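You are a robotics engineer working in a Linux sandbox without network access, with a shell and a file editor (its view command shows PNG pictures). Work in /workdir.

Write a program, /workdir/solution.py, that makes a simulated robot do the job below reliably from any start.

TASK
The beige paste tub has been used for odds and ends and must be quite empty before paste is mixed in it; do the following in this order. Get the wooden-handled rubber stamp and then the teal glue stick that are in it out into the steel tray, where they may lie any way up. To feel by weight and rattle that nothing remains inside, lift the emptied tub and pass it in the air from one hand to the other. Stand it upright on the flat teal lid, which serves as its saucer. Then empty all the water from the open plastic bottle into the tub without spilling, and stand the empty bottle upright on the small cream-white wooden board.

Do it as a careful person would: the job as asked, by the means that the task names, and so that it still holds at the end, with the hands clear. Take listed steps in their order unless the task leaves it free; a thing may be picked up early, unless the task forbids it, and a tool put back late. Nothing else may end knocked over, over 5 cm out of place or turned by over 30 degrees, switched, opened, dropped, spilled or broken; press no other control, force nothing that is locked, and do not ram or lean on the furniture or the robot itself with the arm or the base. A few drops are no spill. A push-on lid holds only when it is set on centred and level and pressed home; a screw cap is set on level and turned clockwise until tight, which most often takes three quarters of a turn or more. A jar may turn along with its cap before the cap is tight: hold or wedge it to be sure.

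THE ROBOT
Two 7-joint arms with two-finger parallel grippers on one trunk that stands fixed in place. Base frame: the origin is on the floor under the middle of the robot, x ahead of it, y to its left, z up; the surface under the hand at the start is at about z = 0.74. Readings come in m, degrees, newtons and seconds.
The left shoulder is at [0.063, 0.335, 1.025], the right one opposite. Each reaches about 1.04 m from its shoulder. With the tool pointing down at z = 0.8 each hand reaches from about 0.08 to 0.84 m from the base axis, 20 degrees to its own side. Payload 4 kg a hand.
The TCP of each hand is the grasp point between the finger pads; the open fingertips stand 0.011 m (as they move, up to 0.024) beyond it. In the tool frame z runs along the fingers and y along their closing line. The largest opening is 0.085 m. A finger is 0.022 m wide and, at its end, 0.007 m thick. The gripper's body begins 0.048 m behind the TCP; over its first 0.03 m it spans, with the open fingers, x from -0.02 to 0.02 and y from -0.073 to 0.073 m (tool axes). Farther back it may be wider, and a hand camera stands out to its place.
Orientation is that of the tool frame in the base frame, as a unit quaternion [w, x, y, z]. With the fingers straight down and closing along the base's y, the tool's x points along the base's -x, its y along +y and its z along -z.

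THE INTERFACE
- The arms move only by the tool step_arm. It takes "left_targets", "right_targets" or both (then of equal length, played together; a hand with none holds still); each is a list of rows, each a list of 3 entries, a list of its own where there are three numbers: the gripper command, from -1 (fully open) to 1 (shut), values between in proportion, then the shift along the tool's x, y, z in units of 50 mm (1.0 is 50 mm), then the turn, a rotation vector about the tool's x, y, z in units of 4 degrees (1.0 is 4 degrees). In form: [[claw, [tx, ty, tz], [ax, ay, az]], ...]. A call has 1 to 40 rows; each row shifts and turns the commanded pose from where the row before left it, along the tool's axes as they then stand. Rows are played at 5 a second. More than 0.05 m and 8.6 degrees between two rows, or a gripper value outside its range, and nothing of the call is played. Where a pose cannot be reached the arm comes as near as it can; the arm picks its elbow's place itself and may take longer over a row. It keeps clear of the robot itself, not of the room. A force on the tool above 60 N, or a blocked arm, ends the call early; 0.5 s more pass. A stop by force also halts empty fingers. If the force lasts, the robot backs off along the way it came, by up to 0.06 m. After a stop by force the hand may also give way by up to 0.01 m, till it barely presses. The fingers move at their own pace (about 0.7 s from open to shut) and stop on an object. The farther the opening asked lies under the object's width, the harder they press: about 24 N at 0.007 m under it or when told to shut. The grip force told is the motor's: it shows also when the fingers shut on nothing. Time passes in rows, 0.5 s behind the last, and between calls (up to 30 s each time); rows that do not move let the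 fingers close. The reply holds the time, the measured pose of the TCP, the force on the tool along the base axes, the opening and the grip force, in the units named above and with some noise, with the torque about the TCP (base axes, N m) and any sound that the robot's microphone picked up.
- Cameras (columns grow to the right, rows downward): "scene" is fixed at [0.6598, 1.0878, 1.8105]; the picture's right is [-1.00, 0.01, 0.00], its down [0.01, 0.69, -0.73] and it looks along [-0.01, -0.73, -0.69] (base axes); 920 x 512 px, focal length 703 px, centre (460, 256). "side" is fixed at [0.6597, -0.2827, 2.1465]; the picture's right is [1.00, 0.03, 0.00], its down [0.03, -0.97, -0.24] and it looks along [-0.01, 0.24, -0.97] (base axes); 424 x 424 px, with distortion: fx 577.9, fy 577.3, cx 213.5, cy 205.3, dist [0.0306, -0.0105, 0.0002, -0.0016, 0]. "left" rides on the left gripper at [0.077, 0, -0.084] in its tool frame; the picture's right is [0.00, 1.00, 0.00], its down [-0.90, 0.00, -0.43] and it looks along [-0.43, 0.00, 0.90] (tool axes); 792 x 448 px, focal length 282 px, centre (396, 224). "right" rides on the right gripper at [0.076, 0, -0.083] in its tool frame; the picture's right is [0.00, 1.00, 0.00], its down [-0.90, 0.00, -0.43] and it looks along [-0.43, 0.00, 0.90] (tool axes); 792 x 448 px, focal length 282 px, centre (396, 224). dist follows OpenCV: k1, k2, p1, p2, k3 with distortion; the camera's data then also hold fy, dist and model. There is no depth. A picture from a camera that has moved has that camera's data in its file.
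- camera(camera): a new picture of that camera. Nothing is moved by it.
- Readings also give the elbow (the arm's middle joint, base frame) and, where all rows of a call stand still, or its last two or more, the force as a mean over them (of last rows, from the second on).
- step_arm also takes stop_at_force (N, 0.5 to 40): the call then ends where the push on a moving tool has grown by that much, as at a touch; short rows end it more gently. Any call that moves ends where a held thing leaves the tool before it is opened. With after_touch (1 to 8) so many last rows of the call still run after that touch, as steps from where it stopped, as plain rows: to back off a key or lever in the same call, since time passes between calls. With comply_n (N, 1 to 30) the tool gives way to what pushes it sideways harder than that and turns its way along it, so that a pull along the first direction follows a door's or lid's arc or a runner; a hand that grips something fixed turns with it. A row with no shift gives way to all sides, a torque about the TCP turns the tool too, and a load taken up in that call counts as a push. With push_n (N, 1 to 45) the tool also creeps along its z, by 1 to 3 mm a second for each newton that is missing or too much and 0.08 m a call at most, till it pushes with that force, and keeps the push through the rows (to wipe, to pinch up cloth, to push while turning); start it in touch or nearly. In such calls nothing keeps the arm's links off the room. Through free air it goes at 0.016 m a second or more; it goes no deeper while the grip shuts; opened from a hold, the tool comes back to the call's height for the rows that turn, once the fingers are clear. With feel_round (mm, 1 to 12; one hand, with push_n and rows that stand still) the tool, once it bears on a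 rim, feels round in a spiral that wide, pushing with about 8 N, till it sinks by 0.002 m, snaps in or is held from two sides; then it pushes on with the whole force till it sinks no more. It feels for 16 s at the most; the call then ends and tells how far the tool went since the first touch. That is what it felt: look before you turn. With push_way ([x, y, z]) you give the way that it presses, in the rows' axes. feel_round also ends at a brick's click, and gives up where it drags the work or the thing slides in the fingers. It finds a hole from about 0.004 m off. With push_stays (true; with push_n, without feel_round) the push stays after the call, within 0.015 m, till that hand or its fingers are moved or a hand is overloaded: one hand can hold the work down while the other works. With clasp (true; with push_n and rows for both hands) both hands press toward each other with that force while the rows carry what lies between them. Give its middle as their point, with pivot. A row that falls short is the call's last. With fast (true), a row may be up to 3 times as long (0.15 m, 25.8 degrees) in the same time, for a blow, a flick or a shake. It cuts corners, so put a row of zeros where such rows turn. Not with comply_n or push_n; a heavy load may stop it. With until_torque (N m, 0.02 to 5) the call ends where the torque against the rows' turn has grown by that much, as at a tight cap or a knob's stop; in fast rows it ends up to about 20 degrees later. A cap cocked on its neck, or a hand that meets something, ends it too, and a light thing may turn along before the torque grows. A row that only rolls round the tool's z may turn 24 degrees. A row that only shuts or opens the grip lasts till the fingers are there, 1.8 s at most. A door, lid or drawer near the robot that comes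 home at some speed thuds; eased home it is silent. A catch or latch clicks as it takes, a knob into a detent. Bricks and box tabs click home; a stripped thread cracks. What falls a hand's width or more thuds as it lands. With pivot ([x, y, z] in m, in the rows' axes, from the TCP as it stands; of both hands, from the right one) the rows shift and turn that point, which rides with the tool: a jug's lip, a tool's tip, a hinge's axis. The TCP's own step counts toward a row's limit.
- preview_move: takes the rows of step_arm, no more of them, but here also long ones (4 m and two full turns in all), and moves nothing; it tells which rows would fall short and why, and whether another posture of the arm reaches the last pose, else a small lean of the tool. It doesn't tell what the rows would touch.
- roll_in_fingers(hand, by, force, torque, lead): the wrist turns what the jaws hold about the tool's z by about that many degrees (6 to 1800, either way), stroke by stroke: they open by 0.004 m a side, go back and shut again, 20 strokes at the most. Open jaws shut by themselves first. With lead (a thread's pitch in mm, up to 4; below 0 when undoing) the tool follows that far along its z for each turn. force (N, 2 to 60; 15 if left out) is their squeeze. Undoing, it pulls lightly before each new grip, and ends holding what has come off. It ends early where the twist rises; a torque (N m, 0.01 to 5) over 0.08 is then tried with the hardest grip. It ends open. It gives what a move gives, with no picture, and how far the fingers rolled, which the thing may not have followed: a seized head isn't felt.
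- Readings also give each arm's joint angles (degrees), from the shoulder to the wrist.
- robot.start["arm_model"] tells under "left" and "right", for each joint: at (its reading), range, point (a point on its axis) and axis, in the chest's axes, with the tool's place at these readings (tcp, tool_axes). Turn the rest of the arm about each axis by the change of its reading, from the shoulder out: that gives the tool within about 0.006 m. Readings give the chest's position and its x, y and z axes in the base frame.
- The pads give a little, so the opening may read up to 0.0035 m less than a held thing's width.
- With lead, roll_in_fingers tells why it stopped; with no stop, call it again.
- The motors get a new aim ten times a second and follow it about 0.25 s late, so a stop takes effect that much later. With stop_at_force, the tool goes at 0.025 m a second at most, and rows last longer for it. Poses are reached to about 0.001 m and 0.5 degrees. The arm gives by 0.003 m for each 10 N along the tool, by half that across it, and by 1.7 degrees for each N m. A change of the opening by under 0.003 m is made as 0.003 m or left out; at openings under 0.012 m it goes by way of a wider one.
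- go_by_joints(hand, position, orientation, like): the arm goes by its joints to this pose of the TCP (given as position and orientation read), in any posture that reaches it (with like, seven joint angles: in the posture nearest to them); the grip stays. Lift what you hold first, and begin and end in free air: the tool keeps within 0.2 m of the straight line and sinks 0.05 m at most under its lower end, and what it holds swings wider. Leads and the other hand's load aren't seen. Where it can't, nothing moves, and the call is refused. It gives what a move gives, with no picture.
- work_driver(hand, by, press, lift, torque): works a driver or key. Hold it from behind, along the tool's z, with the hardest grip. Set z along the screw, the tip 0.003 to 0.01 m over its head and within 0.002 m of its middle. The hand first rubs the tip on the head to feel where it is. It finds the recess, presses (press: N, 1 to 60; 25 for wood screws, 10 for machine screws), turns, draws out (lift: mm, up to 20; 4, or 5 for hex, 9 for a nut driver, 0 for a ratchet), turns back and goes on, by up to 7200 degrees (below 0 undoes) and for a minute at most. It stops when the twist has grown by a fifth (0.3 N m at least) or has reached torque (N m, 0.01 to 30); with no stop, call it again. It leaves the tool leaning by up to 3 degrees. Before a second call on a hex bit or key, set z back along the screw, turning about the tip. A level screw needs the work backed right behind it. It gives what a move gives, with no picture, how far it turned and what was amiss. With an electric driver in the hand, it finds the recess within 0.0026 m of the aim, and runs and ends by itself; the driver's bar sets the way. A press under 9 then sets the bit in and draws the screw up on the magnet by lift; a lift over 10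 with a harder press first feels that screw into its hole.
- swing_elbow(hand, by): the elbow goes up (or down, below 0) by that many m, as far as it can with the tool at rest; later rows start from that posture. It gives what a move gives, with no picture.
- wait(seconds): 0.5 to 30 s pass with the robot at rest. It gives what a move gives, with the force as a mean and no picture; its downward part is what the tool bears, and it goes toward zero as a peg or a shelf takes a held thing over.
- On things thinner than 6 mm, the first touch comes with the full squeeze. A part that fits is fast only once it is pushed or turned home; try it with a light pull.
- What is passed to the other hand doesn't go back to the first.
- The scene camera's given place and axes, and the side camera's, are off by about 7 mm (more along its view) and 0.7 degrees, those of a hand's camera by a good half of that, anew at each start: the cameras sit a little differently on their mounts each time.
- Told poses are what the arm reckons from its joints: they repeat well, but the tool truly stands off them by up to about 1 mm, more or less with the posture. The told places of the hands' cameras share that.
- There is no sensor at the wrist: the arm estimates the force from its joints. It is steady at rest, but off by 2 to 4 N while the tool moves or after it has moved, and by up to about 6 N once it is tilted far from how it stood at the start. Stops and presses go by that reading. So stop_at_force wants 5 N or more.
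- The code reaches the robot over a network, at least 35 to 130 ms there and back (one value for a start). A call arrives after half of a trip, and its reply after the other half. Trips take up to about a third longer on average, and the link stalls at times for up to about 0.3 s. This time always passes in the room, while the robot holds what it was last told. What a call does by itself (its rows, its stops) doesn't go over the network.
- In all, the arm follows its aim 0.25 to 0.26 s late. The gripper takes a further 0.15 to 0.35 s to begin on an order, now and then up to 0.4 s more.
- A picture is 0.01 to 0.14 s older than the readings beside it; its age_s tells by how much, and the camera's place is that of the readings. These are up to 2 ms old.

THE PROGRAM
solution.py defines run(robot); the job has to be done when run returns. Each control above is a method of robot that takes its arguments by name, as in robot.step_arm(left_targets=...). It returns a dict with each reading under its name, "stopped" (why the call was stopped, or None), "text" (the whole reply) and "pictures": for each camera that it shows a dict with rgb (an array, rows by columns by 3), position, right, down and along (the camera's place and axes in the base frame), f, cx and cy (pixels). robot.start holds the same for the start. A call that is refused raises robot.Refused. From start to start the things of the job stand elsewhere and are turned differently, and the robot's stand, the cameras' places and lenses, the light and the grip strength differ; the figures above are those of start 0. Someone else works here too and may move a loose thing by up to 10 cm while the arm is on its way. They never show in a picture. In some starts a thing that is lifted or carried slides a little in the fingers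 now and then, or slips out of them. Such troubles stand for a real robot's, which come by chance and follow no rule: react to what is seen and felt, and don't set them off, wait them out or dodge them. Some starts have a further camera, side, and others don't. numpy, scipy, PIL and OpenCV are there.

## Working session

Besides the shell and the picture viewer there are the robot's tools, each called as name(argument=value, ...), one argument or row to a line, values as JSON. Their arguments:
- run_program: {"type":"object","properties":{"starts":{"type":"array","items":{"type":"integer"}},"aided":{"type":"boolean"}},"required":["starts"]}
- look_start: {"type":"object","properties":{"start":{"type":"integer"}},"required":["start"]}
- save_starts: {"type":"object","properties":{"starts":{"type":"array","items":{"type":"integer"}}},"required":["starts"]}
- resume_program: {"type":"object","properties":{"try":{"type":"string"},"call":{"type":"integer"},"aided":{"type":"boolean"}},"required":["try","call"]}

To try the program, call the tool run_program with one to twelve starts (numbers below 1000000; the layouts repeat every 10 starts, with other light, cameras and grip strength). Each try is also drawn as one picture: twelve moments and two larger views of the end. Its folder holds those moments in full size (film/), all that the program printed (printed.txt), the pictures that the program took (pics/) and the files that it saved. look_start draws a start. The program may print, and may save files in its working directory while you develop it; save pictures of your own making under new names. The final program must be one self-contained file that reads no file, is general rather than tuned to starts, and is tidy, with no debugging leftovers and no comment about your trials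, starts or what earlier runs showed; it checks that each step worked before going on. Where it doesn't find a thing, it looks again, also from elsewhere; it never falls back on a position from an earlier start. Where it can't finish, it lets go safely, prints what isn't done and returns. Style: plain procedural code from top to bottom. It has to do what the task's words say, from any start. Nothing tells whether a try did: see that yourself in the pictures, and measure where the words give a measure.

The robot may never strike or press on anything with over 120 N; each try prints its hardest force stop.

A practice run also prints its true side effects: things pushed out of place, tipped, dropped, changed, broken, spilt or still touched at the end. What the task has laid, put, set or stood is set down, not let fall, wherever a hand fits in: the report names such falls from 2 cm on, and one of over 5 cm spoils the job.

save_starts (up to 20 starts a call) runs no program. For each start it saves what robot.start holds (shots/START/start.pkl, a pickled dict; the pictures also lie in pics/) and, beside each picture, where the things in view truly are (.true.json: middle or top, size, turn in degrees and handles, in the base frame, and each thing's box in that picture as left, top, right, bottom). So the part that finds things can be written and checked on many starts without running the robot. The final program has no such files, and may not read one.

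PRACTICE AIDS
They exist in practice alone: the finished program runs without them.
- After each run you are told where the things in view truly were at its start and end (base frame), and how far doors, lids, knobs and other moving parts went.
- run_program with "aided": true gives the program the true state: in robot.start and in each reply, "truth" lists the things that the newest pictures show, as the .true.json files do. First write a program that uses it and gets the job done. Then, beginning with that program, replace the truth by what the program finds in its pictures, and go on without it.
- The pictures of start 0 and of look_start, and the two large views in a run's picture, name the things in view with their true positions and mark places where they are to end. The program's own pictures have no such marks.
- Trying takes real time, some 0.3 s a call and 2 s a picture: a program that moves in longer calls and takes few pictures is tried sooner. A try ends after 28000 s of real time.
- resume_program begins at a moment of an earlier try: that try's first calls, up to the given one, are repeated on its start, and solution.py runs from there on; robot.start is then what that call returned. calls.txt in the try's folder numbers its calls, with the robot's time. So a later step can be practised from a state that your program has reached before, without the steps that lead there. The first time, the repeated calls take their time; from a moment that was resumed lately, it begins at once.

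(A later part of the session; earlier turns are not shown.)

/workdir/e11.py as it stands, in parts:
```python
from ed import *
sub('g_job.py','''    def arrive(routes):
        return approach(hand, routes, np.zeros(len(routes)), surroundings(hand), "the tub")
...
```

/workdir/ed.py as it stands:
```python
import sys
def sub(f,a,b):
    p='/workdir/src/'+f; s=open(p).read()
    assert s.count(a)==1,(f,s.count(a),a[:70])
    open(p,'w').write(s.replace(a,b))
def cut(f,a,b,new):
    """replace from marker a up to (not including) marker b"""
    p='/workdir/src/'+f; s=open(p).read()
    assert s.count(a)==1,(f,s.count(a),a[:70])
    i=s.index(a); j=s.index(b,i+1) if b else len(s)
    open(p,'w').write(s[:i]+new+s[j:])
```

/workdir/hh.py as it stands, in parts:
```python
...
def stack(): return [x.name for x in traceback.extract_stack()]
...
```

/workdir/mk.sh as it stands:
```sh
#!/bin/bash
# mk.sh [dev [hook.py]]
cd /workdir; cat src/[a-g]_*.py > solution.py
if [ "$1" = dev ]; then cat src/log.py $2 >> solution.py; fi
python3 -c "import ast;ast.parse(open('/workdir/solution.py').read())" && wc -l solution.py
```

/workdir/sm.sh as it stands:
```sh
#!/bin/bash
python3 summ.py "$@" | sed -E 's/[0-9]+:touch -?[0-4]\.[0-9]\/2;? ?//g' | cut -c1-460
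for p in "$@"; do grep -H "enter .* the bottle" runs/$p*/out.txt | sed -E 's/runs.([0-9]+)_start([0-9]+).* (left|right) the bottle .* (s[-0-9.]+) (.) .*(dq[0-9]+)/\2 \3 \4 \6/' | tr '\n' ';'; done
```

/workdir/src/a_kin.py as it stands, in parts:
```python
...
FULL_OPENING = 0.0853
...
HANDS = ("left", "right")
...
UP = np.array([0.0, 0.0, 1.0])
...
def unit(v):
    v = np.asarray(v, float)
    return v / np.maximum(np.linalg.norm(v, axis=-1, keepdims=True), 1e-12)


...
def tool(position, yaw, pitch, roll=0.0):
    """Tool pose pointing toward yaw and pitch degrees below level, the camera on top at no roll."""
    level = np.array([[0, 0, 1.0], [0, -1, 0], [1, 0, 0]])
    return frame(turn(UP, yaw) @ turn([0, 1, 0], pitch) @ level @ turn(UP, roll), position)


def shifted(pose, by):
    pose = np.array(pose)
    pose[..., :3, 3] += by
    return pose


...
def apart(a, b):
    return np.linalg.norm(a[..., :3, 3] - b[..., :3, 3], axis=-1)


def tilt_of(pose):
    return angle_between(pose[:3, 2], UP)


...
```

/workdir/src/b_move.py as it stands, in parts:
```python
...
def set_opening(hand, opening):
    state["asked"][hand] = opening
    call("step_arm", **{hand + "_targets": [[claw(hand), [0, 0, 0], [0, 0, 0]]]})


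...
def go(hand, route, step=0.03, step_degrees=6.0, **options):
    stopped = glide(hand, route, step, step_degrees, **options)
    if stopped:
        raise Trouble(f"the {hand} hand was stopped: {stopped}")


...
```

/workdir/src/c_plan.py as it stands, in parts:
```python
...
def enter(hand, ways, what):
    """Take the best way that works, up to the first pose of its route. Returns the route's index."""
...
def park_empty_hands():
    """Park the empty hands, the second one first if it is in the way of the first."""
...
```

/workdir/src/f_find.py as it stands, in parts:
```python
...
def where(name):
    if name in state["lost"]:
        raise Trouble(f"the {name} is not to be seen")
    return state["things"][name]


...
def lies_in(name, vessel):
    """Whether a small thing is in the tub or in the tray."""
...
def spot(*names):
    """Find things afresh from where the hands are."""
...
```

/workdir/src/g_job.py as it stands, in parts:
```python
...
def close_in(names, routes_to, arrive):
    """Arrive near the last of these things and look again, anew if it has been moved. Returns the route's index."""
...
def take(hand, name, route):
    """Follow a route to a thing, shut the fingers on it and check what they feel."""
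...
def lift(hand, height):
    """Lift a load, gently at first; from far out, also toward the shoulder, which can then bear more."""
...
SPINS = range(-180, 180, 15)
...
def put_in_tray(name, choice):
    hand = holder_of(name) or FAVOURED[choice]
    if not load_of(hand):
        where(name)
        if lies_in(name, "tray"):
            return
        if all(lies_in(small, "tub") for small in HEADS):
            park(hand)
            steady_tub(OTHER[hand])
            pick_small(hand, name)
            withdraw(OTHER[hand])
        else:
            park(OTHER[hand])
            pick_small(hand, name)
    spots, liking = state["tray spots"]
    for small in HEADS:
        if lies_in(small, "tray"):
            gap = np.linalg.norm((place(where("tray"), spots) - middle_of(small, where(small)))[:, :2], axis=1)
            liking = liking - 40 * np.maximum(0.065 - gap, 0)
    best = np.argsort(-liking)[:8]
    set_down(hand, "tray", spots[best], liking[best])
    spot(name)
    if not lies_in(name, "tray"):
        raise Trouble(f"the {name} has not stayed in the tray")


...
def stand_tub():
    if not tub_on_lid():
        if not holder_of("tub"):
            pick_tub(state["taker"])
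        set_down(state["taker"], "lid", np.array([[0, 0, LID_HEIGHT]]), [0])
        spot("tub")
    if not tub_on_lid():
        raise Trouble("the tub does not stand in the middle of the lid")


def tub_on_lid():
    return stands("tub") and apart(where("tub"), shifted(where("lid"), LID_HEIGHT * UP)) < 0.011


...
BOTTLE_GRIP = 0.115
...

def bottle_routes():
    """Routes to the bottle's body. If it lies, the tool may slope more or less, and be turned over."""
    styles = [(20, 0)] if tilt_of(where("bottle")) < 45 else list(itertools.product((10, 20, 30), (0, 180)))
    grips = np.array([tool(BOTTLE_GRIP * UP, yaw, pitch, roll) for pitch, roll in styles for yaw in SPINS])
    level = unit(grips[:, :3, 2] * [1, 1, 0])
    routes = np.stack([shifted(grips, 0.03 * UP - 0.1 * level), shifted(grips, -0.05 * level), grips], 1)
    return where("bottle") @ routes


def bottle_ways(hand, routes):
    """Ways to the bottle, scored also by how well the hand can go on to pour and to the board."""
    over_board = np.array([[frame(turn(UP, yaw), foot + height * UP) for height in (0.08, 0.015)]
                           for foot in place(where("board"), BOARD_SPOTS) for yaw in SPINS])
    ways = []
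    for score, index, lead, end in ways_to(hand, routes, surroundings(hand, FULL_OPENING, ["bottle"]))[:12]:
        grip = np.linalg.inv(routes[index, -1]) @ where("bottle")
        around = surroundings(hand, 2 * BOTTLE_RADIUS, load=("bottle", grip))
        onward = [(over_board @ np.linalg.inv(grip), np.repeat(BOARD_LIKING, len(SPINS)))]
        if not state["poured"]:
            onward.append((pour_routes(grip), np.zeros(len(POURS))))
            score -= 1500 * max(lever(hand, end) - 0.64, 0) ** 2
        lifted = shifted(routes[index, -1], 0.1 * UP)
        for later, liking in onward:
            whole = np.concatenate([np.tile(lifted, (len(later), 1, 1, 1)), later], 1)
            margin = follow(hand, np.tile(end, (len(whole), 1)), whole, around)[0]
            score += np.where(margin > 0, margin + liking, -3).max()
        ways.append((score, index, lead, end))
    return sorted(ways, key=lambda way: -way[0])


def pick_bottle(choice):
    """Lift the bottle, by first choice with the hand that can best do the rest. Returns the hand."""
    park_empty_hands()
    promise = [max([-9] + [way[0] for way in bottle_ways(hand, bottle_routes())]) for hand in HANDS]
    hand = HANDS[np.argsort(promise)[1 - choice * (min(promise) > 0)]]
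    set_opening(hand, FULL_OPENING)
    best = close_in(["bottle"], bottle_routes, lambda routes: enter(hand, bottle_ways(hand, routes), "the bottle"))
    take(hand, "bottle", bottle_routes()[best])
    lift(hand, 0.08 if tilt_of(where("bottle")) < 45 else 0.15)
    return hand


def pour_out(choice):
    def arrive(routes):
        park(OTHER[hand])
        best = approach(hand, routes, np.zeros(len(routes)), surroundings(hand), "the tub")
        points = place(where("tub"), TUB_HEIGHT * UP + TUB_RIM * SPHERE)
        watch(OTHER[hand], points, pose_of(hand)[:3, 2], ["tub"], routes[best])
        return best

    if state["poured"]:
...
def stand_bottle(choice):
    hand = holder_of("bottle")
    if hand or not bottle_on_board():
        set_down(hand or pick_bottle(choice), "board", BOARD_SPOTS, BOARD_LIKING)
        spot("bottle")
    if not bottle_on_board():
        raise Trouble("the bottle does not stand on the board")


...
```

```bash
cd /workdir && cat > e12.py <<'E'
from ed import *
cut('g_job.py','def bottle_routes','def bottle_ways','''def bottle_routes():
    """Routes to the bottle's body, from over its top. If it lies, the tool may slope otherwise, or be turned over."""
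    lying = tilt_of(where("bottle")) > 45
    styles = list(itertools.product((10, 20, 30), (0, 180))) if lying else [(20, 0)]
    grips = np.array([tool(BOTTLE_GRIP * UP, yaw, pitch, roll) for pitch, roll in styles for yaw in SPINS])
    level = unit(grips[:, :3, 2] * [1, 1, 0])
    offsets = ((0.1, 0 if lying else 0.135), (0.09, 0 if lying else 0.03), (0.05, 0), (0, 0))
    return where("bottle") @ np.stack([shifted(grips, up * UP - back * level) for back, up in offsets], 1)


''')
cut('g_job.py','def pick_bottle','def pour_out','''def pick_bottle(choice):
    """Lift the bottle, by first choice with the hand that can best do the rest. Returns the hand."""
    def arrive(routes):
        best, before = enter(hand, bottle_ways(hand, routes), "the bottle"), where("bottle")
        spot("bottle")
        if apart(where("bottle"), before) < 0.015:
            go(hand, bottle_routes()[best, 1], 0.02)
        return best

    park_empty_hands()
    promise = [max([-9] + [way[0] for way in bottle_ways(hand, bottle_routes())]) for hand in HANDS]
    hand = HANDS[np.argsort(promise)[1 - choice * (min(promise) > 0)]]
    set_opening(hand, FULL_OPENING)
    best = close_in(["bottle"], bottle_routes, arrive)
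    take(hand, "bottle", bottle_routes()[best, 1:])
    lift(hand, 0.08 if tilt_of(where("bottle")) < 45 else 0.15)
    return hand


''')
sub('g_job.py','''    spot(name)
    if not lies_in(name, "tray"):''','''    spot("tray", name)
    if not lies_in(name, "tray"):''')
sub('g_job.py','''        spot("tub")
    if not tub_on_lid():''','''        spot("lid", "tub")
    if not tub_on_lid():''')
sub('g_job.py','''BOARD_LIKING)
        spot("bottle")''','''BOARD_LIKING)
        spot("board", "bottle")''')
E
python3 e12.py; cat > h.py <<'E'


PLANS={60:[('move','bottle','pick_bottle',-30),('move','tray','put_in_tray',200)],
61:[('move','bottle','pick_bottle',40),('move','lid','stand_tub',90),('move','tub','steady_tub',10)],
67:[('move','bottle','pick_bottle',170),('move','board','stand_bottle',250)],
64:[('move','bottle','pick_bottle',0),('move','tub','pick_tub',120),('drop','bottle','stand_bottle enter',0.5)],
}
E
cat h.py hook.py > hh.py; ./mk.sh dev hh.py
```

```text
1805 solution.py
```

run_program(
  starts=[60,61,67,64],
  aided=true,
)

```text
start 60: the program ran to its end; ended at 397 s after 213 calls; force stops 0; side effects: none; picture: runs/024_start60/film.png
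truly, at the start (base frame, m): rubber stamp middle [0.623, -0.063, 0.791], turned -142.0 degrees; steel tray top [0.466, 0.218, 0.744], turned -166.0 degrees; glue stick middle [0.583, -0.095, 0.808], turned -139.0 degrees; paste tub middle [0.611, -0.071, 0.778], turned -140.0 degrees; tub lid middle [0.424, -0.108, 0.746], turned -142.0 degrees; water bottle middle [0.66, -0.219, 0.846], turned -131.0 degrees; primed board middle [0.958, 0.234, 0.744], turned -169.0 degrees; steel tray middle [0.466, 0.218, 0.753], turned -166.0 degrees; pot sharpener middle [0.532, 0.232, 0.76], turned -135.0 degrees; ruler middle [0.611, 0.28, 0.764], turned -112.0 degrees; paper ball middle [0.509, -0.367, 0.757]
truly, at the end (base frame, m): rubber stamp middle [0.418, 0.203, 0.783], turned -98.0 degrees; steel tray top [0.466, 0.218, 0.744], turned -166.0 degrees; glue stick middle [0.471, 0.24, 0.792], turned -94.0 degrees; paste tub middle [0.423, -0.108, 0.791], turned -101.0 degrees; tub lid middle [0.424, -0.108, 0.746], turned -142.0 degrees; water bottle middle [0.954, 0.233, 0.854], turned -125.0 degrees; primed board middle [0.958, 0.234, 0.744], turned -169.0 degrees; sponge middle [0.41, -0.452, 0.756]; paper ball middle [0.509, -0.367, 0.757]; practice sheet middle [0.593, -0.494, 0.74], its own corners [[0.615, -0.368, 0.74], [0.467, -0.516, 0.74], [0.571, -0.621, 0.74], [0.72, -0.472, 0.74]], 100% lying open; paper ball middle [0.383, -0.551, 0.755]; ruler middle [0.611, 0.28, 0.764], turned -112.0 degrees; shavings drawer middle [0.485, -0.71, 0.763], slid to 0.0 (shut 0.0, open 0.046); pot sharpener middle [0.532, 0.232, 0.76], turned -135.0 degrees; 2B pencil middle [0.728, -0.544, 0.744], turned -131.0 degrees; steel tray middle [0.466, 0.218, 0.753],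 turned -166.0 degrees
truly, parts that move: shavings drawer slides from 0 (shut) to 46 (open) mm: 0 at the start, 0 to 0 on the way, 0 at the end; sharpener crank turns from 0 (shut) to 360 (open) degrees: 0 at the start, 0 to 0 on the way, 0 at the end

start 61: the program ran to its end; ended at 414 s after 219 calls; force stops 0; side effects: none; picture: runs/024_start61/film.png
truly, at the start (base frame, m): rubber stamp middle [0.623, -0.063, 0.791], turned -142.0 degrees; steel tray top [0.466, 0.218, 0.744], turned -166.0 degrees; glue stick middle [0.583, -0.095, 0.808], turned -139.0 degrees; paste tub middle [0.611, -0.071, 0.778], turned -140.0 degrees; tub lid middle [0.448, -0.133, 0.746], turned -5.0 degrees; water bottle middle [0.528, -0.288, 0.846], turned 46.0 degrees; primed board middle [0.88, 0.132, 0.744], turned 29.0 degrees; steel tray middle [0.466, 0.218, 0.753], turned -166.0 degrees; pot sharpener middle [0.532, 0.232, 0.76], turned -135.0 degrees; paper ball middle [0.509, -0.367, 0.757]; ruler middle [0.611, 0.28, 0.764], turned -112.0 degrees; sponge middle [0.41, -0.452, 0.756]
truly, at the end (base frame, m): rubber stamp middle [0.416, 0.203, 0.783], turned -98.0 degrees; steel tray top [0.466, 0.218, 0.744], turned -166.0 degrees; glue stick middle [0.471, 0.24, 0.792], turned -95.0 degrees; paste tub middle [0.449, -0.133, 0.791], turned -115.0 degrees; tub lid middle [0.448, -0.133, 0.746], turned -5.0 degrees; water bottle middle [0.881, 0.13, 0.855], turned 100.0 degrees; primed board middle [0.88, 0.132, 0.744], turned 29.0 degrees; sponge middle [0.41, -0.452, 0.756]; paper ball middle [0.509, -0.367, 0.757]; practice sheet middle [0.593, -0.494, 0.74], its own corners [[0.615, -0.368, 0.74], [0.467, -0.516, 0.74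], [0.571, -0.621, 0.74], [0.72, -0.472, 0.74]], 100% lying open; paper ball middle [0.383, -0.551, 0.755]; ruler middle [0.611, 0.28, 0.764], turned -112.0 degrees; pot sharpener middle [0.532, 0.232, 0.76], turned -135.0 degrees; 2B pencil middle [0.728, -0.544, 0.744], turned -131.0 degrees; steel tray middle [0.466, 0.218, 0.753], turned -166.0 degrees; lid middle [0.735, -0.353, 0.746], turned -135.0 degrees
truly, parts that move: shavings drawer slides from 0 (shut) to 46 (open) mm: 0 at the start, 0 to 0 on the way, 0 at the end; sharpener crank turns from 0 (shut) to 360 (open) degrees: 0 at the start, 0 to 0 on the way, 0 at the end

start 67: the program ran to its end; ended at 243 s after 145 calls; force stops 0; side effects: none; picture: runs/024_start67/film.png
truly, at the start (base frame, m): rubber stamp middle [0.694, -0.063, 0.791], turned -142.0 degrees; steel tray top [0.536, 0.218, 0.744], turned -166.0 degrees; glue stick middle [0.654, -0.095, 0.808], turned -139.0 degrees; paste tub middle [0.682, -0.071, 0.778], turned -140.0 degrees; tub lid middle [0.402, -0.011, 0.746], turned 27.0 degrees; water bottle middle [0.769, -0.273, 0.846], turned 76.0 degrees; primed board middle [0.962, 0.236, 0.744], turned -152.0 degrees; steel tray middle [0.536, 0.218, 0.753], turned -166.0 degrees; pot sharpener middle [0.603, 0.232, 0.76], turned -135.0 degrees; ruler middle [0.681, 0.28, 0.764], turned -112.0 degrees
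truly, at the end (base frame, m): rubber stamp middle [0.462, 0.197, 0.783], turned -95.0 degrees; steel tray top [0.536, 0.218, 0.744], turned -166.0 degrees; glue stick middle [0.527, 0.213, 0.792], turned -110.0 degrees; paste tub middle [0.402, -0.012, 0.791], turned -97.0 degrees; tub lid middle [0.402, -0.011, 0.746], turned 27.0 degrees; water bottle middle [0.769, -0.273, 0.846], turned 76.0 degrees; primed board middle [0.962, 0.236, 0.744], turned -152.0 degrees; steel tray middle [0.536, 0.218, 0.753], turned -166.0 degrees; ruler middle [0.681, 0.28, 0.764], turned -112.0 degrees; pot sharpener middle [0.603, 0.232, 0.76], turned -135.0 degrees
truly, parts that move: sharpener crank turns from 0 (shut) to 360 (open) degrees: 0 at the start, 0 to 0 on the way, 0 at the end; shavings drawer slides from 0 (shut) to 46 (open) mm: 0 at the start, 0 to 0 on the way, 0 at the end
123 Trying again, as the right hand was stopped: it fell short.
126 Trying again, as the right hand was stopped: it fell short.
129 Trying again, as the right hand was stopped: it fell short.
132 Trying again, as the right hand was stopped: it fell short.
135 Trying again, as the right hand was stopped: it fell short.
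138 Trying again, as the right hand was stopped: it fell short.
141 Trying again, as the right hand was stopped: it fell short.
144 Trying again, as the right hand was stopped: it fell short.
145 In clearing the hands and looking the work over, the right hand was stopped: it fell short.
145 Not done: pour the water into the tub; stand the bottle on the board

start 64: the program ran to its end; ended at 450 s after 235 calls; force stops 0; side effects: none; picture: runs/024_start64/film.png
truly, at the start (base frame, m): rubber stamp middle [0.659, -0.098, 0.791], turned -142.0 degrees; steel tray top [0.501, 0.182, 0.744], turned -166.0 degrees; glue stick middle [0.619, -0.13, 0.808], turned -139.0 degrees; paste tub middle [0.647, -0.106, 0.778], turned -140.0 degrees; tub lid middle [0.523, -0.202, 0.746], turned 93.0 degrees; water bottle middle [0.874, -0.365, 0.846], turned 101.0 degrees; primed board middle [0.919, 0.12, 0.744], turned 92.0 degrees; steel tray middle [0.501, 0.182, 0.753], turned -166.0 degrees; pot sharpener middle [0.568, 0.196, 0.76], turned -135.0 degrees; ruler middle [0.646, 0.244, 0.764], turned -112.0 degrees
truly, at the end (base frame, m): rubber stamp middle [0.46, 0.171, 0.783], turned -99.0 degrees; steel tray top [0.501, 0.182, 0.744], turned -166.0 degrees; glue stick middle [0.516, 0.207, 0.792], turned -20.0 degrees; paste tub middle [0.522, -0.202, 0.791], turned -21.0 degrees; tub lid middle [0.523, -0.202, 0.746], turned 93.0 degrees; water bottle middle [0.92, 0.12, 0.855], turned 112.0 degrees; primed board middle [0.919, 0.12, 0.744], turned 92.0 degrees; sponge middle [0.445, -0.488, 0.756]; paper ball middle [0.544, -0.402, 0.757]; paper ball middle [0.418, -0.587, 0.755]; practice sheet middle [0.629, -0.53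, 0.74], its own corners [[0.651, -0.403, 0.74], [0.502, -0.552, 0.74], [0.607, -0.656, 0.74], [0.755, -0.508, 0.74]], 100% lying open; ruler middle [0.646, 0.244, 0.764], turned -112.0 degrees; shavings drawer middle [0.521, -0.745, 0.763], slid to 0.0 (shut 0.0, open 0.046); sharpener crank middle [0.478, -0.794, 0.801], turned to 0.0 degrees (shut 0.0, open 360.0); pot sharpener middle [0.568, 0.196, 0.76], turned -135.0 degrees
truly, parts that move: shavings drawer slides from 0 (shut) to 46 (open) mm: 0 at the start, 0 to 0 on the way, 0 at the end; sharpener crank turns from 0 (shut) to 360 (open) degrees: 0 at the start, 0 to 0 on the way, 0 at the end
194 Trying again, as the bottle has slipped in the right hand.
```

```bash
cd /workdir && ./sm.sh 024; echo; grep -h "HOOK" runs/024*/out.txt | cut -c1-110
```

```text
024_start60 rs rg rt lt lb | fbot.46 hbot.43 | 
024_start61 rs rg rt lt lb | fbot.45 hbot.38 | 
024_start64 rs rg rt lt rb | fbot.45 hbot.37 | 60:the tray s0.38 1; 106:its place of rest s0.78 J; 137:the bottle s2.41 J; 194:SOUND heard: thud; 194:Trying again, as the bottle has slipped in the right hand.; 200:hbot slid 98mm 4d; 232:MISS bottle
024_start67 rs rg rt lt |  | 123:Trying again, as the right hand was stopped: it fell short.; 126:Trying again, as the right hand was stopped: it fell short.; 129:Trying again, as the right hand was stopped: it fell short.; 132:Trying again, as the right hand was stopped: it fell short.; 135:Trying again, as the right hand was stopped: it fell short.; 138:Trying again, as the right hand was stopped: it fell short.; 141:Trying again, as the right hand was s
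60 left s2.96 dq24;60 left s3.00 dq22;61 left s2.98 dq18;61 left s2.99 dq15;64 right s2.41 dq26;64 right s2.99 dq19;
[28 t77 c32] HOOK ('move', 'tray', 'put_in_tray', 200)
[129 t252 c81] HOOK ('move', 'bottle', 'pick_bottle', -30)
[10 t44 c28] HOOK ('move', 'tub', 'steady_tub', 10)
[101 t202 c59] HOOK ('move', 'lid', 'stand_tub', 90)
[135 t267 c85] HOOK ('move', 'bottle', 'pick_bottle', 40)
[73 t155 c54] HOOK ('move', 'tub', 'pick_tub', 120)
[132 t245 c75] HOOK ('move', 'bottle', 'pick_bottle', 0)
[193 t356 c104] HOOK ('drop', 'bottle', 'stand_bottle enter', 0.5)
```

```bash
cd /workdir; ls; ls runs 2>/dev/null | tail -20; wc -l src/*.py; cat mk.sh; cat lg.sh; cat x2.py
```

```text
__pycache__
an1.py
an2.py
an3.py
an4.py
an5.py
base.py
cal008.pkl
dev.py
dump.py
e1.py
e10.py
e11.py
e12.py
e2.py
e3.py
e4.py
e5.py
e6.py
e7.py
e8.py
e9.py
ed.py
ex1.py
ex2.py
ex3.py
ex4.py
ex5.py
ex5b.py
ex6.py
ex6b.py
ex7.py
h.py
hh.py
hook.py
lg.sh
m.py
mk.sh
mont.py
o0.txt
o1.txt
pics
res.py
runs
shots
sm.sh
solution.py
src
src_014
src_old
start0
summ.py
t1.py
t10.py
t11.py
t12.py
t13.py
t14.py
t15.py
t16.py
t17.py
t2.py
t3.py
t4.py
t5.py
t6.py
t7.py
t8.py
t9.py
u1.py
u10.py
u11.py
u12.py
u2.py
u3.py
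u4.py
u5.py
u6.py
u7.py
u8.py
u9.py
v
w1.py
w2.py
w3.py
w4.py
w5.py
w6.py
w7.py
w8.py
w9.py
x1.py
x2.py
021_start123
021_start124
021_start127
021_start129
022_start130
022_start135
022_start136
022_start137
022_start138
022_start139
023_start141
023_start142
023_start143
023_start144
023_start145
023_start147
024_start60
024_start61
024_start64
024_start67
  273 src/a_kin.py
   99 src/b_move.py
  210 src/c_plan.py
   73 src/d_see.py
   54 src/d_zcal.py
   33 src/dbg.py
  291 src/e_fit.py
  221 src/f_find.py
  476 src/g_job.py
   68 src/log.py
 1798 total
#!/bin/bash
# mk.sh [dev [hook.py]]
cd /workdir; cat src/[a-g]_*.py > solution.py
if [ "$1" = dev ]; then cat src/log.py $2 >> solution.py; fi
python3 -c "import ast;ast.parse(open('/workdir/solution.py').read())" && wc -l solution.py
#!/bin/bash
# lg.sh run from to [exclude-regex]
awk -F'[][ ]' -v a=$2 -v b=$3 '$2>=a && $2<=b' runs/$1/out.txt | grep -Ev "${4:-find (lid|tray|board) True|place of rest|Done}" | sed -E 's/ t[0-9]+ c[0-9]+\] +/ /; s/^\[//; s/true tilt /t/; s/, /,/g' | cut -c1-140
from dev import *
run,h,a,b=sys.argv[1],sys.argv[2],int(sys.argv[3]),int(sys.argv[4])
L=load(run)
for k in range(a-1,b):
    e=L['log'][k]
    if e['control']=='go_by_joints' and e['args']['hand']==h or h+'_targets' in e['args']:
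        print(k+1,e['stack'][-3:],np.round(e['now'][h+'_joint angles']),np.round(e['now'][h+'_position'],2),np.round(e['args'].get('like',[])))
```

```bash
cd /workdir; cat src/a_kin.py src/b_move.py
```

```text
"""Empty the paste tub, pass it from hand to hand onto its lid, fill it and put the bottle away."""
import itertools

import cv2
import numpy as np
from scipy.optimize import least_squares
from scipy.spatial.transform import Rotation

# Sizes of the things, in metres.
TABLE = 0.74
TUB_HEIGHT, TUB_RIM, TUB_FOOT = 0.075, 0.0535, 0.046
LID_RADIUS, LID_HEIGHT = 0.057, 0.013
BOTTLE_RADIUS, BOTTLE_HEIGHT, MOUTH_RADIUS = 0.032, 0.213, 0.013
BOARD_SIZE, BOARD_HEIGHT = (0.26, 0.12), 0.008
TRAY_SIZE, TRAY_HEIGHT, TRAY_FLOOR = (0.275, 0.15), 0.027, 0.004
STAMP_SIZE, KNOB_RADIUS, KNOB_HEIGHT = (0.062, 0.032), 0.016, 0.062
GLUE_RADIUS, GLUE_LENGTH = 0.0125, 0.097
FULL_OPENING = 0.0853

# The openings that the fingers may read while they hold each thing.
WIDTHS = {"stamp": (0.012, 0.038), "glue": (0.018, 0.03), "tub": (0.0025, 0.013), "bottle": (0.018, 0.07)}

HANDS = ("left", "right")
OTHER = {"left": "right", "right": "left"}
UP = np.array([0.0, 0.0, 1.0])

state = {}


class Trouble(Exception):
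    """A step could not be done."""


class NoWay(Trouble):
    """A hand finds no way to where it should go."""


# ---------------------------------------------------------------- geometry

def unit(v):
    v = np.asarray(v, float)
    return v / np.maximum(np.linalg.norm(v, axis=-1, keepdims=True), 1e-12)


def heading(degrees):
    a = np.radians(degrees)
    return np.stack([np.cos(a), np.sin(a), np.zeros_like(a)], -1)


def bearing(v):
    return np.degrees(np.arctan2(v[..., 1], v[..., 0]))


def angle_between(a, b):
    return np.degrees(np.arccos(np.clip(np.sum(unit(a) * unit(b), -1), -1, 1)))


def turn(axis, degrees):
    return Rotation.from_rotvec(unit(axis) * np.radians(degrees)).as_matrix()


def swing(a, b):
    """The smallest turn that takes direction a to direction b."""
    return turn(np.cross(a, b) + [1e-12, 0, 0], angle_between(a, b))


def frame(rotation, position):
    pose = np.eye(4)
    pose[:3, :3], pose[:3, 3] = rotation, position
    return pose


def tool(position, yaw, pitch, roll=0.0):
    """Tool pose pointing toward yaw and pitch degrees below level, the camera on top at no roll."""
    level = np.array([[0, 0, 1.0], [0, -1, 0], [1, 0, 0]])
    return frame(turn(UP, yaw) @ turn([0, 1, 0], pitch) @ level @ turn(UP, roll), position)


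def shifted(pose, by):
    pose = np.array(pose)
    pose[..., :3, 3] += by
    return pose


def backed(pose, distance):
    return shifted(pose, -distance * pose[..., :3, 2])


def raised(pose, height):
    pose = np.array(pose)
    pose[..., 2, 3] = np.maximum(pose[..., 2, 3], height)
    return pose


def place(pose, points):
    return np.asarray(points) @ np.swapaxes(pose[..., :3, :3], -1, -2) + (
        pose[..., :3, 3] if np.ndim(points) == 1 else pose[..., None, :3, 3])


def local(pose, points):
    return (np.asarray(points) - pose[:3, 3]) @ pose[:3, :3]


def between(a, b, step, step_degrees):
    """Evenly spaced poses after a up to b; both may be stacks of poses."""
    a, b = np.broadcast_arrays(a, b)
    spin = Rotation.from_matrix(np.swapaxes(a[..., :3, :3], -1, -2) @ b[..., :3, :3]).as_rotvec()
    shift = b[..., :3, 3] - a[..., :3, 3]
    count = int(np.ceil(max(1e-6, np.linalg.norm(shift, axis=-1).max() / step,
                            np.degrees(np.linalg.norm(spin, axis=-1).max()) / step_degrees)))
    poses = []
    for k in range(1, count + 1):
        pose = shifted(a, shift * k / count)
        pose[..., :3, :3] = a[..., :3, :3] @ Rotation.from_rotvec(spin * k / count).as_matrix()
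        poses.append(pose)
    return poses


def through(pose, route, step, step_degrees):
    """Evenly spaced poses on straight lines from a pose through those of a route."""
    poses = [pose]
    for goal in np.reshape(route, (-1, 4, 4)):
        poses += between(poses[-1], goal, step, step_degrees)
    return np.array(poses[1:])


def apart(a, b):
    return np.linalg.norm(a[..., :3, 3] - b[..., :3, 3], axis=-1)


def tilt_of(pose):
    return angle_between(pose[:3, 2], UP)


# ---------------------------------------------------------------- arm model

def load_arm_models(start):
    chest = frame(np.array(start["chest axes"]).T, start["chest position"])
    state["arm"] = {}
    for hand in HANDS:
        model = start["arm_model"][hand]
        axes = unit(np.array(model["axis"]) @ chest[:3, :3].T)
        state["arm"][hand] = {
            "at": np.array(model["at"]), "range": np.array(model["range"]), "axes": axes,
            "cross": np.array([np.cross(np.eye(3), a) for a in axes]),
            "points": place(chest, np.array(model["point"])),
            "tool": chest @ frame(Rotation.from_matrix(np.array(model["tool_axes"]).T).as_matrix(), model["tcp"])}


def forward(hand, joints):
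    """Tool poses, joint points and joint axes for a stack of joint angles."""
    arm = state["arm"][hand]
    angles = np.radians(joints - arm["at"])[..., None, None]
    turns = np.eye(3) + np.sin(angles) * arm["cross"] + (1 - np.cos(angles)) * (arm["cross"] @ arm["cross"])
    pose = np.tile(np.eye(4), (len(joints), 1, 1))
    link = pose.copy()
    points, axes = np.empty((len(joints), 7, 3)), np.empty((len(joints), 7, 3))
    for k, point in enumerate(arm["points"]):
        points[:, k] = pose[:, :3, :3] @ point + pose[:, :3, 3]
        axes[:, k] = pose[:, :3, :3] @ arm["axes"][k]
        link[:, :3, :3], link[:, :3, 3] = turns[:, k], point - turns[:, k] @ point
        pose = pose @ link
    return pose @ arm["tool"], points, axes


def inverse(hand, goals, joints, rounds):
    """Least-motion joint angles for a stack of tool poses, and by how much each falls short."""
    low, high = state["arm"][hand]["range"].T
    for k in range(rounds + 1):
        pose, points, axes = forward(hand, joints)
        spin = Rotation.from_matrix(goals[..., :3, :3] @ np.swapaxes(pose[:, :3, :3], 1, 2)).as_rotvec()
        error = np.hstack([goals[..., :3, 3] - pose[:, :3, 3], 0.3 * spin])
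        miss = np.linalg.norm(error, axis=1)
        if k == rounds or miss.max() < 2e-4:
            return joints, miss
        error *= np.minimum(1, 0.1 / np.maximum(miss, 1e-9))[:, None]
        jacobian = np.concatenate([np.cross(axes, pose[:, None, :3, 3] - points), 0.3 * axes], 2)
        gram = np.swapaxes(jacobian, 1, 2) @ jacobian + 2e-4 * np.eye(6)
        step = (jacobian @ np.linalg.solve(gram, error[..., None]))[..., 0]
        joints = np.clip(joints + np.degrees(step), low, high)


def seed_postures(hand, goals):
    """Elbow-up postures for each goal: three swings of the elbow, the wrist bent either way."""
    side = 1 if hand == "right" else -1
    shoulder = state["arm"][hand]["points"][1]
    aim = side * bearing(backed(goals, 0.31)[:, :3, 3] - shoulder)
    seeds = []
    for elbow, flip in itertools.product((0, 25, -25), (0, 1)):
        joints = np.tile([0.0, 40, -elbow, 80, 0, 45, 0], (len(goals), 1))
        joints[:, 0] = aim - elbow
        joints = inverse(hand, goals, joints, 40)[0] if not flip else flipped(hand, goals, seeds[-1])
        seeds.append(joints)
    return np.concatenate(seeds), np.tile(np.arange(len(goals)), len(seeds))


def flipped(hand, goals, joints):
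    joints = joints.copy()
    joints[:, [4, 6]] = joints[:, [4, 6]] % 360 - 180
    joints[:, 5] *= -1
    return inverse(hand, goals, joints, 15)[0]


# ---------------------------------------------------------------- clearances

def fingertip(opening):
    """How far the fingertips stand beyond the TCP."""
    return np.sqrt(0.0575 ** 2 - (0.037 - (FULL_OPENING - opening) / 2) ** 2) - 0.033


def hand_balls(opening):
    """The hand as balls (x, y, z, radius) in the tool frame; the first PAD_BALLS are the pads."""
    half, tip = opening / 2, fingertip(opening)
    shut = 0.8 * (1 - opening / FULL_OPENING)
    knuckle = np.array([0.0306 + 0.0317 * np.cos(shut - 0.12), -0.0835 + 0.0317 * np.sin(shut - 0.12)])
    bars = [((half + 0.004, tip - 0.004), (half + 0.004, tip - 0.028), 4, 0.007, 0.0045),
            ((half + 0.008, tip - 0.034), (half + 0.019, tip - 0.046), 2, 0.006, 0.008),
            ((half + 0.0256, tip - 0.051), knuckle, 4, 0.006, 0.008),
            ((half + 0.0075, tip - 0.046), (0.0132, -0.0775), 3, 0.0125, 0.007)]
    balls = [(x, side * y, z, radius) for a, b, count, wide, radius in bars
             for y, z in np.linspace(a, b, count) for side in (-1, 1) for x in (-wide, wide)]
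    balls += [(0, -0.018, -0.088, 0.027), (0, 0.018, -0.088, 0.027), (0, 0, -0.115, 0.04), (0, 0, -0.15, 0.042),
              (0, 0, -0.19, 0.046), (0, 0, -0.235, 0.046), (0, 0, -0.275, 0.048), (0, 0, -0.31, 0.058),
              (0.075, 0, -0.099, 0.025), (0.05, 0, -0.115, 0.018), (-0.038, 0, -0.097, 0.024),
              (0.056, -0.03, -0.14, 0.02), (0.056, 0, -0.14, 0.02), (0.056, 0.03, -0.14, 0.02)]
    return np.array(balls)


PAD_BALLS, FINGER_BALLS = 16, 52


def placed_balls(pose, balls):
    centres = place(pose, balls[:, :3])
    return np.concatenate([centres, np.broadcast_to(balls[:, 3:], centres.shape[:-1] + (1,))], -1)


def link_balls(points):
    """Upper arm and forearm as balls, for a stack of joint points."""
    centres = [points[:, a] + (points[:, b] - points[:, a]) * k
               for a, b, shares in ((1, 3, (0.4, 0.6, 0.8, 1)), (3, 5, (0.2, 0.4, 0.6, 0.8))) for k in shares]
    return np.concatenate([np.stack(centres, 1), np.full((len(points), len(centres), 1), 0.055)], -1)


def rod(a, b, radius):
    """A rod with round ends, as balls."""
    count = int(np.linalg.norm(np.subtract(b, a)) / (0.6 * radius)) + 2
    return np.column_stack([np.linspace(a, b, count), np.full(count, radius)])


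def gaps(balls, others):
    """For each ball, the gap to the nearest of the others."""
    a, b = balls[..., :3], others[..., :3]
    square = (a * a).sum(-1)[..., None] + (b * b).sum(-1)[..., None, :] - 2 * a @ np.swapaxes(b, -1, -2)
    return (np.sqrt(np.maximum(square, 0)) - others[..., None, :, 3]).min(-1) - balls[..., 3]


def tub_gaps(balls, tub):
    """For each ball, the gap to the wall of a tub with this pose (origin under its foot)."""
    points = local(tub, balls[..., :3])
    flat = np.stack([np.hypot(points[..., 0], points[..., 1]) - TUB_FOOT, points[..., 2]], -1)
    wall = np.array([TUB_RIM - TUB_FOOT, TUB_HEIGHT])
    along = np.clip(flat @ wall / (wall @ wall), 0, 1)
    return np.linalg.norm(flat - along[..., None] * wall, axis=-1) - balls[..., 3] - 0.001


def trunk_gaps(balls):
    """For each ball, the gap to the robot's own shelf, mast and arm bases."""
    points = balls[..., :3]
    shelf = np.linalg.norm(np.maximum(np.abs(points - [0.06, 0, 0.845]) - [0.085, 0.45, 0.03], 0), axis=-1)
    mast = np.hypot(points[..., 0] - 0.04, points[..., 1]) - 0.03
    bases = np.linalg.norm([points[..., 0] - 0.06, np.abs(points[..., 1]) - 0.33,
                            np.maximum(points[..., 2] - 1.03, 0)], axis=0) - 0.055
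    return np.minimum(np.minimum(shelf, mast), bases) - balls[..., 3]


# ---------------------------------------------------------------- talking to the robot

def call(control, **arguments):
    """Use a control, and keep track of the readings and of what the hands hold."""
    try:
        reply = getattr(state["robot"], control)(**arguments)
    except state["robot"].Refused as refusal:
        raise NoWay(f"{control} was refused: {refusal}") from None
    if "left_position" in reply:
        before, state["now"] = state["now"], reply
        for hand, (name, grip) in list(state["held"].items()):
            state["things"][name] = pose_of(hand) @ grip
            if opening_of(hand) < WIDTHS[name][0]:
                del state["held"][hand]
                state["things"][name][2, 3] = TABLE
                raise Trouble(f"the {name} has slipped out of the {hand} hand")
            if opening_of(hand) < before[hand + "_gripper_width"] - 0.008:
                raise Trouble(f"the {name} has slipped in the {hand} hand")
    return reply


def pose_of(hand):
    w, x, y, z = state["now"][hand + "_orientation"]
    return frame(Rotation.from_quat([x, y, z, w]).as_matrix(), state["now"][hand + "_position"])


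def joints_of(hand):
    return np.array(state["now"][hand + "_joint angles"])


def opening_of(hand):
    return state["now"][hand + "_gripper_width"]


def load_of(hand):
    return state["held"].get(hand, [None])[0]


def holder_of(name):
    return next((hand for hand in HANDS if load_of(hand) == name), None)


def by_the_neck(hand):
    return load_of(hand) == "bottle" and opening_of(hand) < 1.6 * BOTTLE_RADIUS


def claw(hand):
    return float(np.clip(1 - 2 * state["asked"][hand] / FULL_OPENING, -1, 1))


def set_opening(hand, opening):
    state["asked"][hand] = opening
    call("step_arm", **{hand + "_targets": [[claw(hand), [0, 0, 0], [0, 0, 0]]]})


def rows_through(hand, poses):
    rows, last = [], pose_of(hand)
    for pose in poses:
        spin = Rotation.from_matrix(last[:3, :3].T @ pose[:3, :3]).as_rotvec(degrees=True)
        rows.append([claw(hand), (local(last, pose[:3, 3]) / 0.05).tolist(), (spin / 4).tolist()])
        last = pose
    return rows


def glide(hand, route, step=0.03, step_degrees=6.0, **options):
    """Go along straight lines through the poses of a route. Returns why the hand stopped early, or None."""
    if load_of(hand):
        call("wait", seconds=0.5)  # A fresh reading shows whether the load is still there.
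    poses = through(pose_of(hand), route, step, step_degrees)
    rows = rows_through(hand, poses)
    for first in range(0, len(rows), 40):
        stopped = call("step_arm", **{hand + "_targets": rows[first:first + 40]}, **options)["stopped"]
        if stopped:
            return stopped
        if apart(pose_of(hand), poses[:first + 40][-1]) > 0.012:
            return "it fell short"
    return None


def go(hand, route, step=0.03, step_degrees=6.0, **options):
    stopped = glide(hand, route, step, step_degrees, **options)
    if stopped:
        raise Trouble(f"the {hand} hand was stopped: {stopped}")


def touch_down(hand, expected):
    """Let a hand down gently till it bears on something, about at this pose. An early touch is tried twice."""
    likely = expected[2, 3]
    for _ in range(5):
        if not glide(hand, shifted(expected, -0.015 * UP), 0.002, 1, stop_at_force=5):
            break
        height = pose_of(hand)[2, 3]
        if height < likely + 0.005 and (likely == expected[2, 3] or height > likely - 0.002):
            return
        likely = max(height, expected[2, 3])
        go(hand, shifted(pose_of(hand), 0.004 * UP))
    raise Trouble(f"the {hand} hand feels nothing under it")
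```

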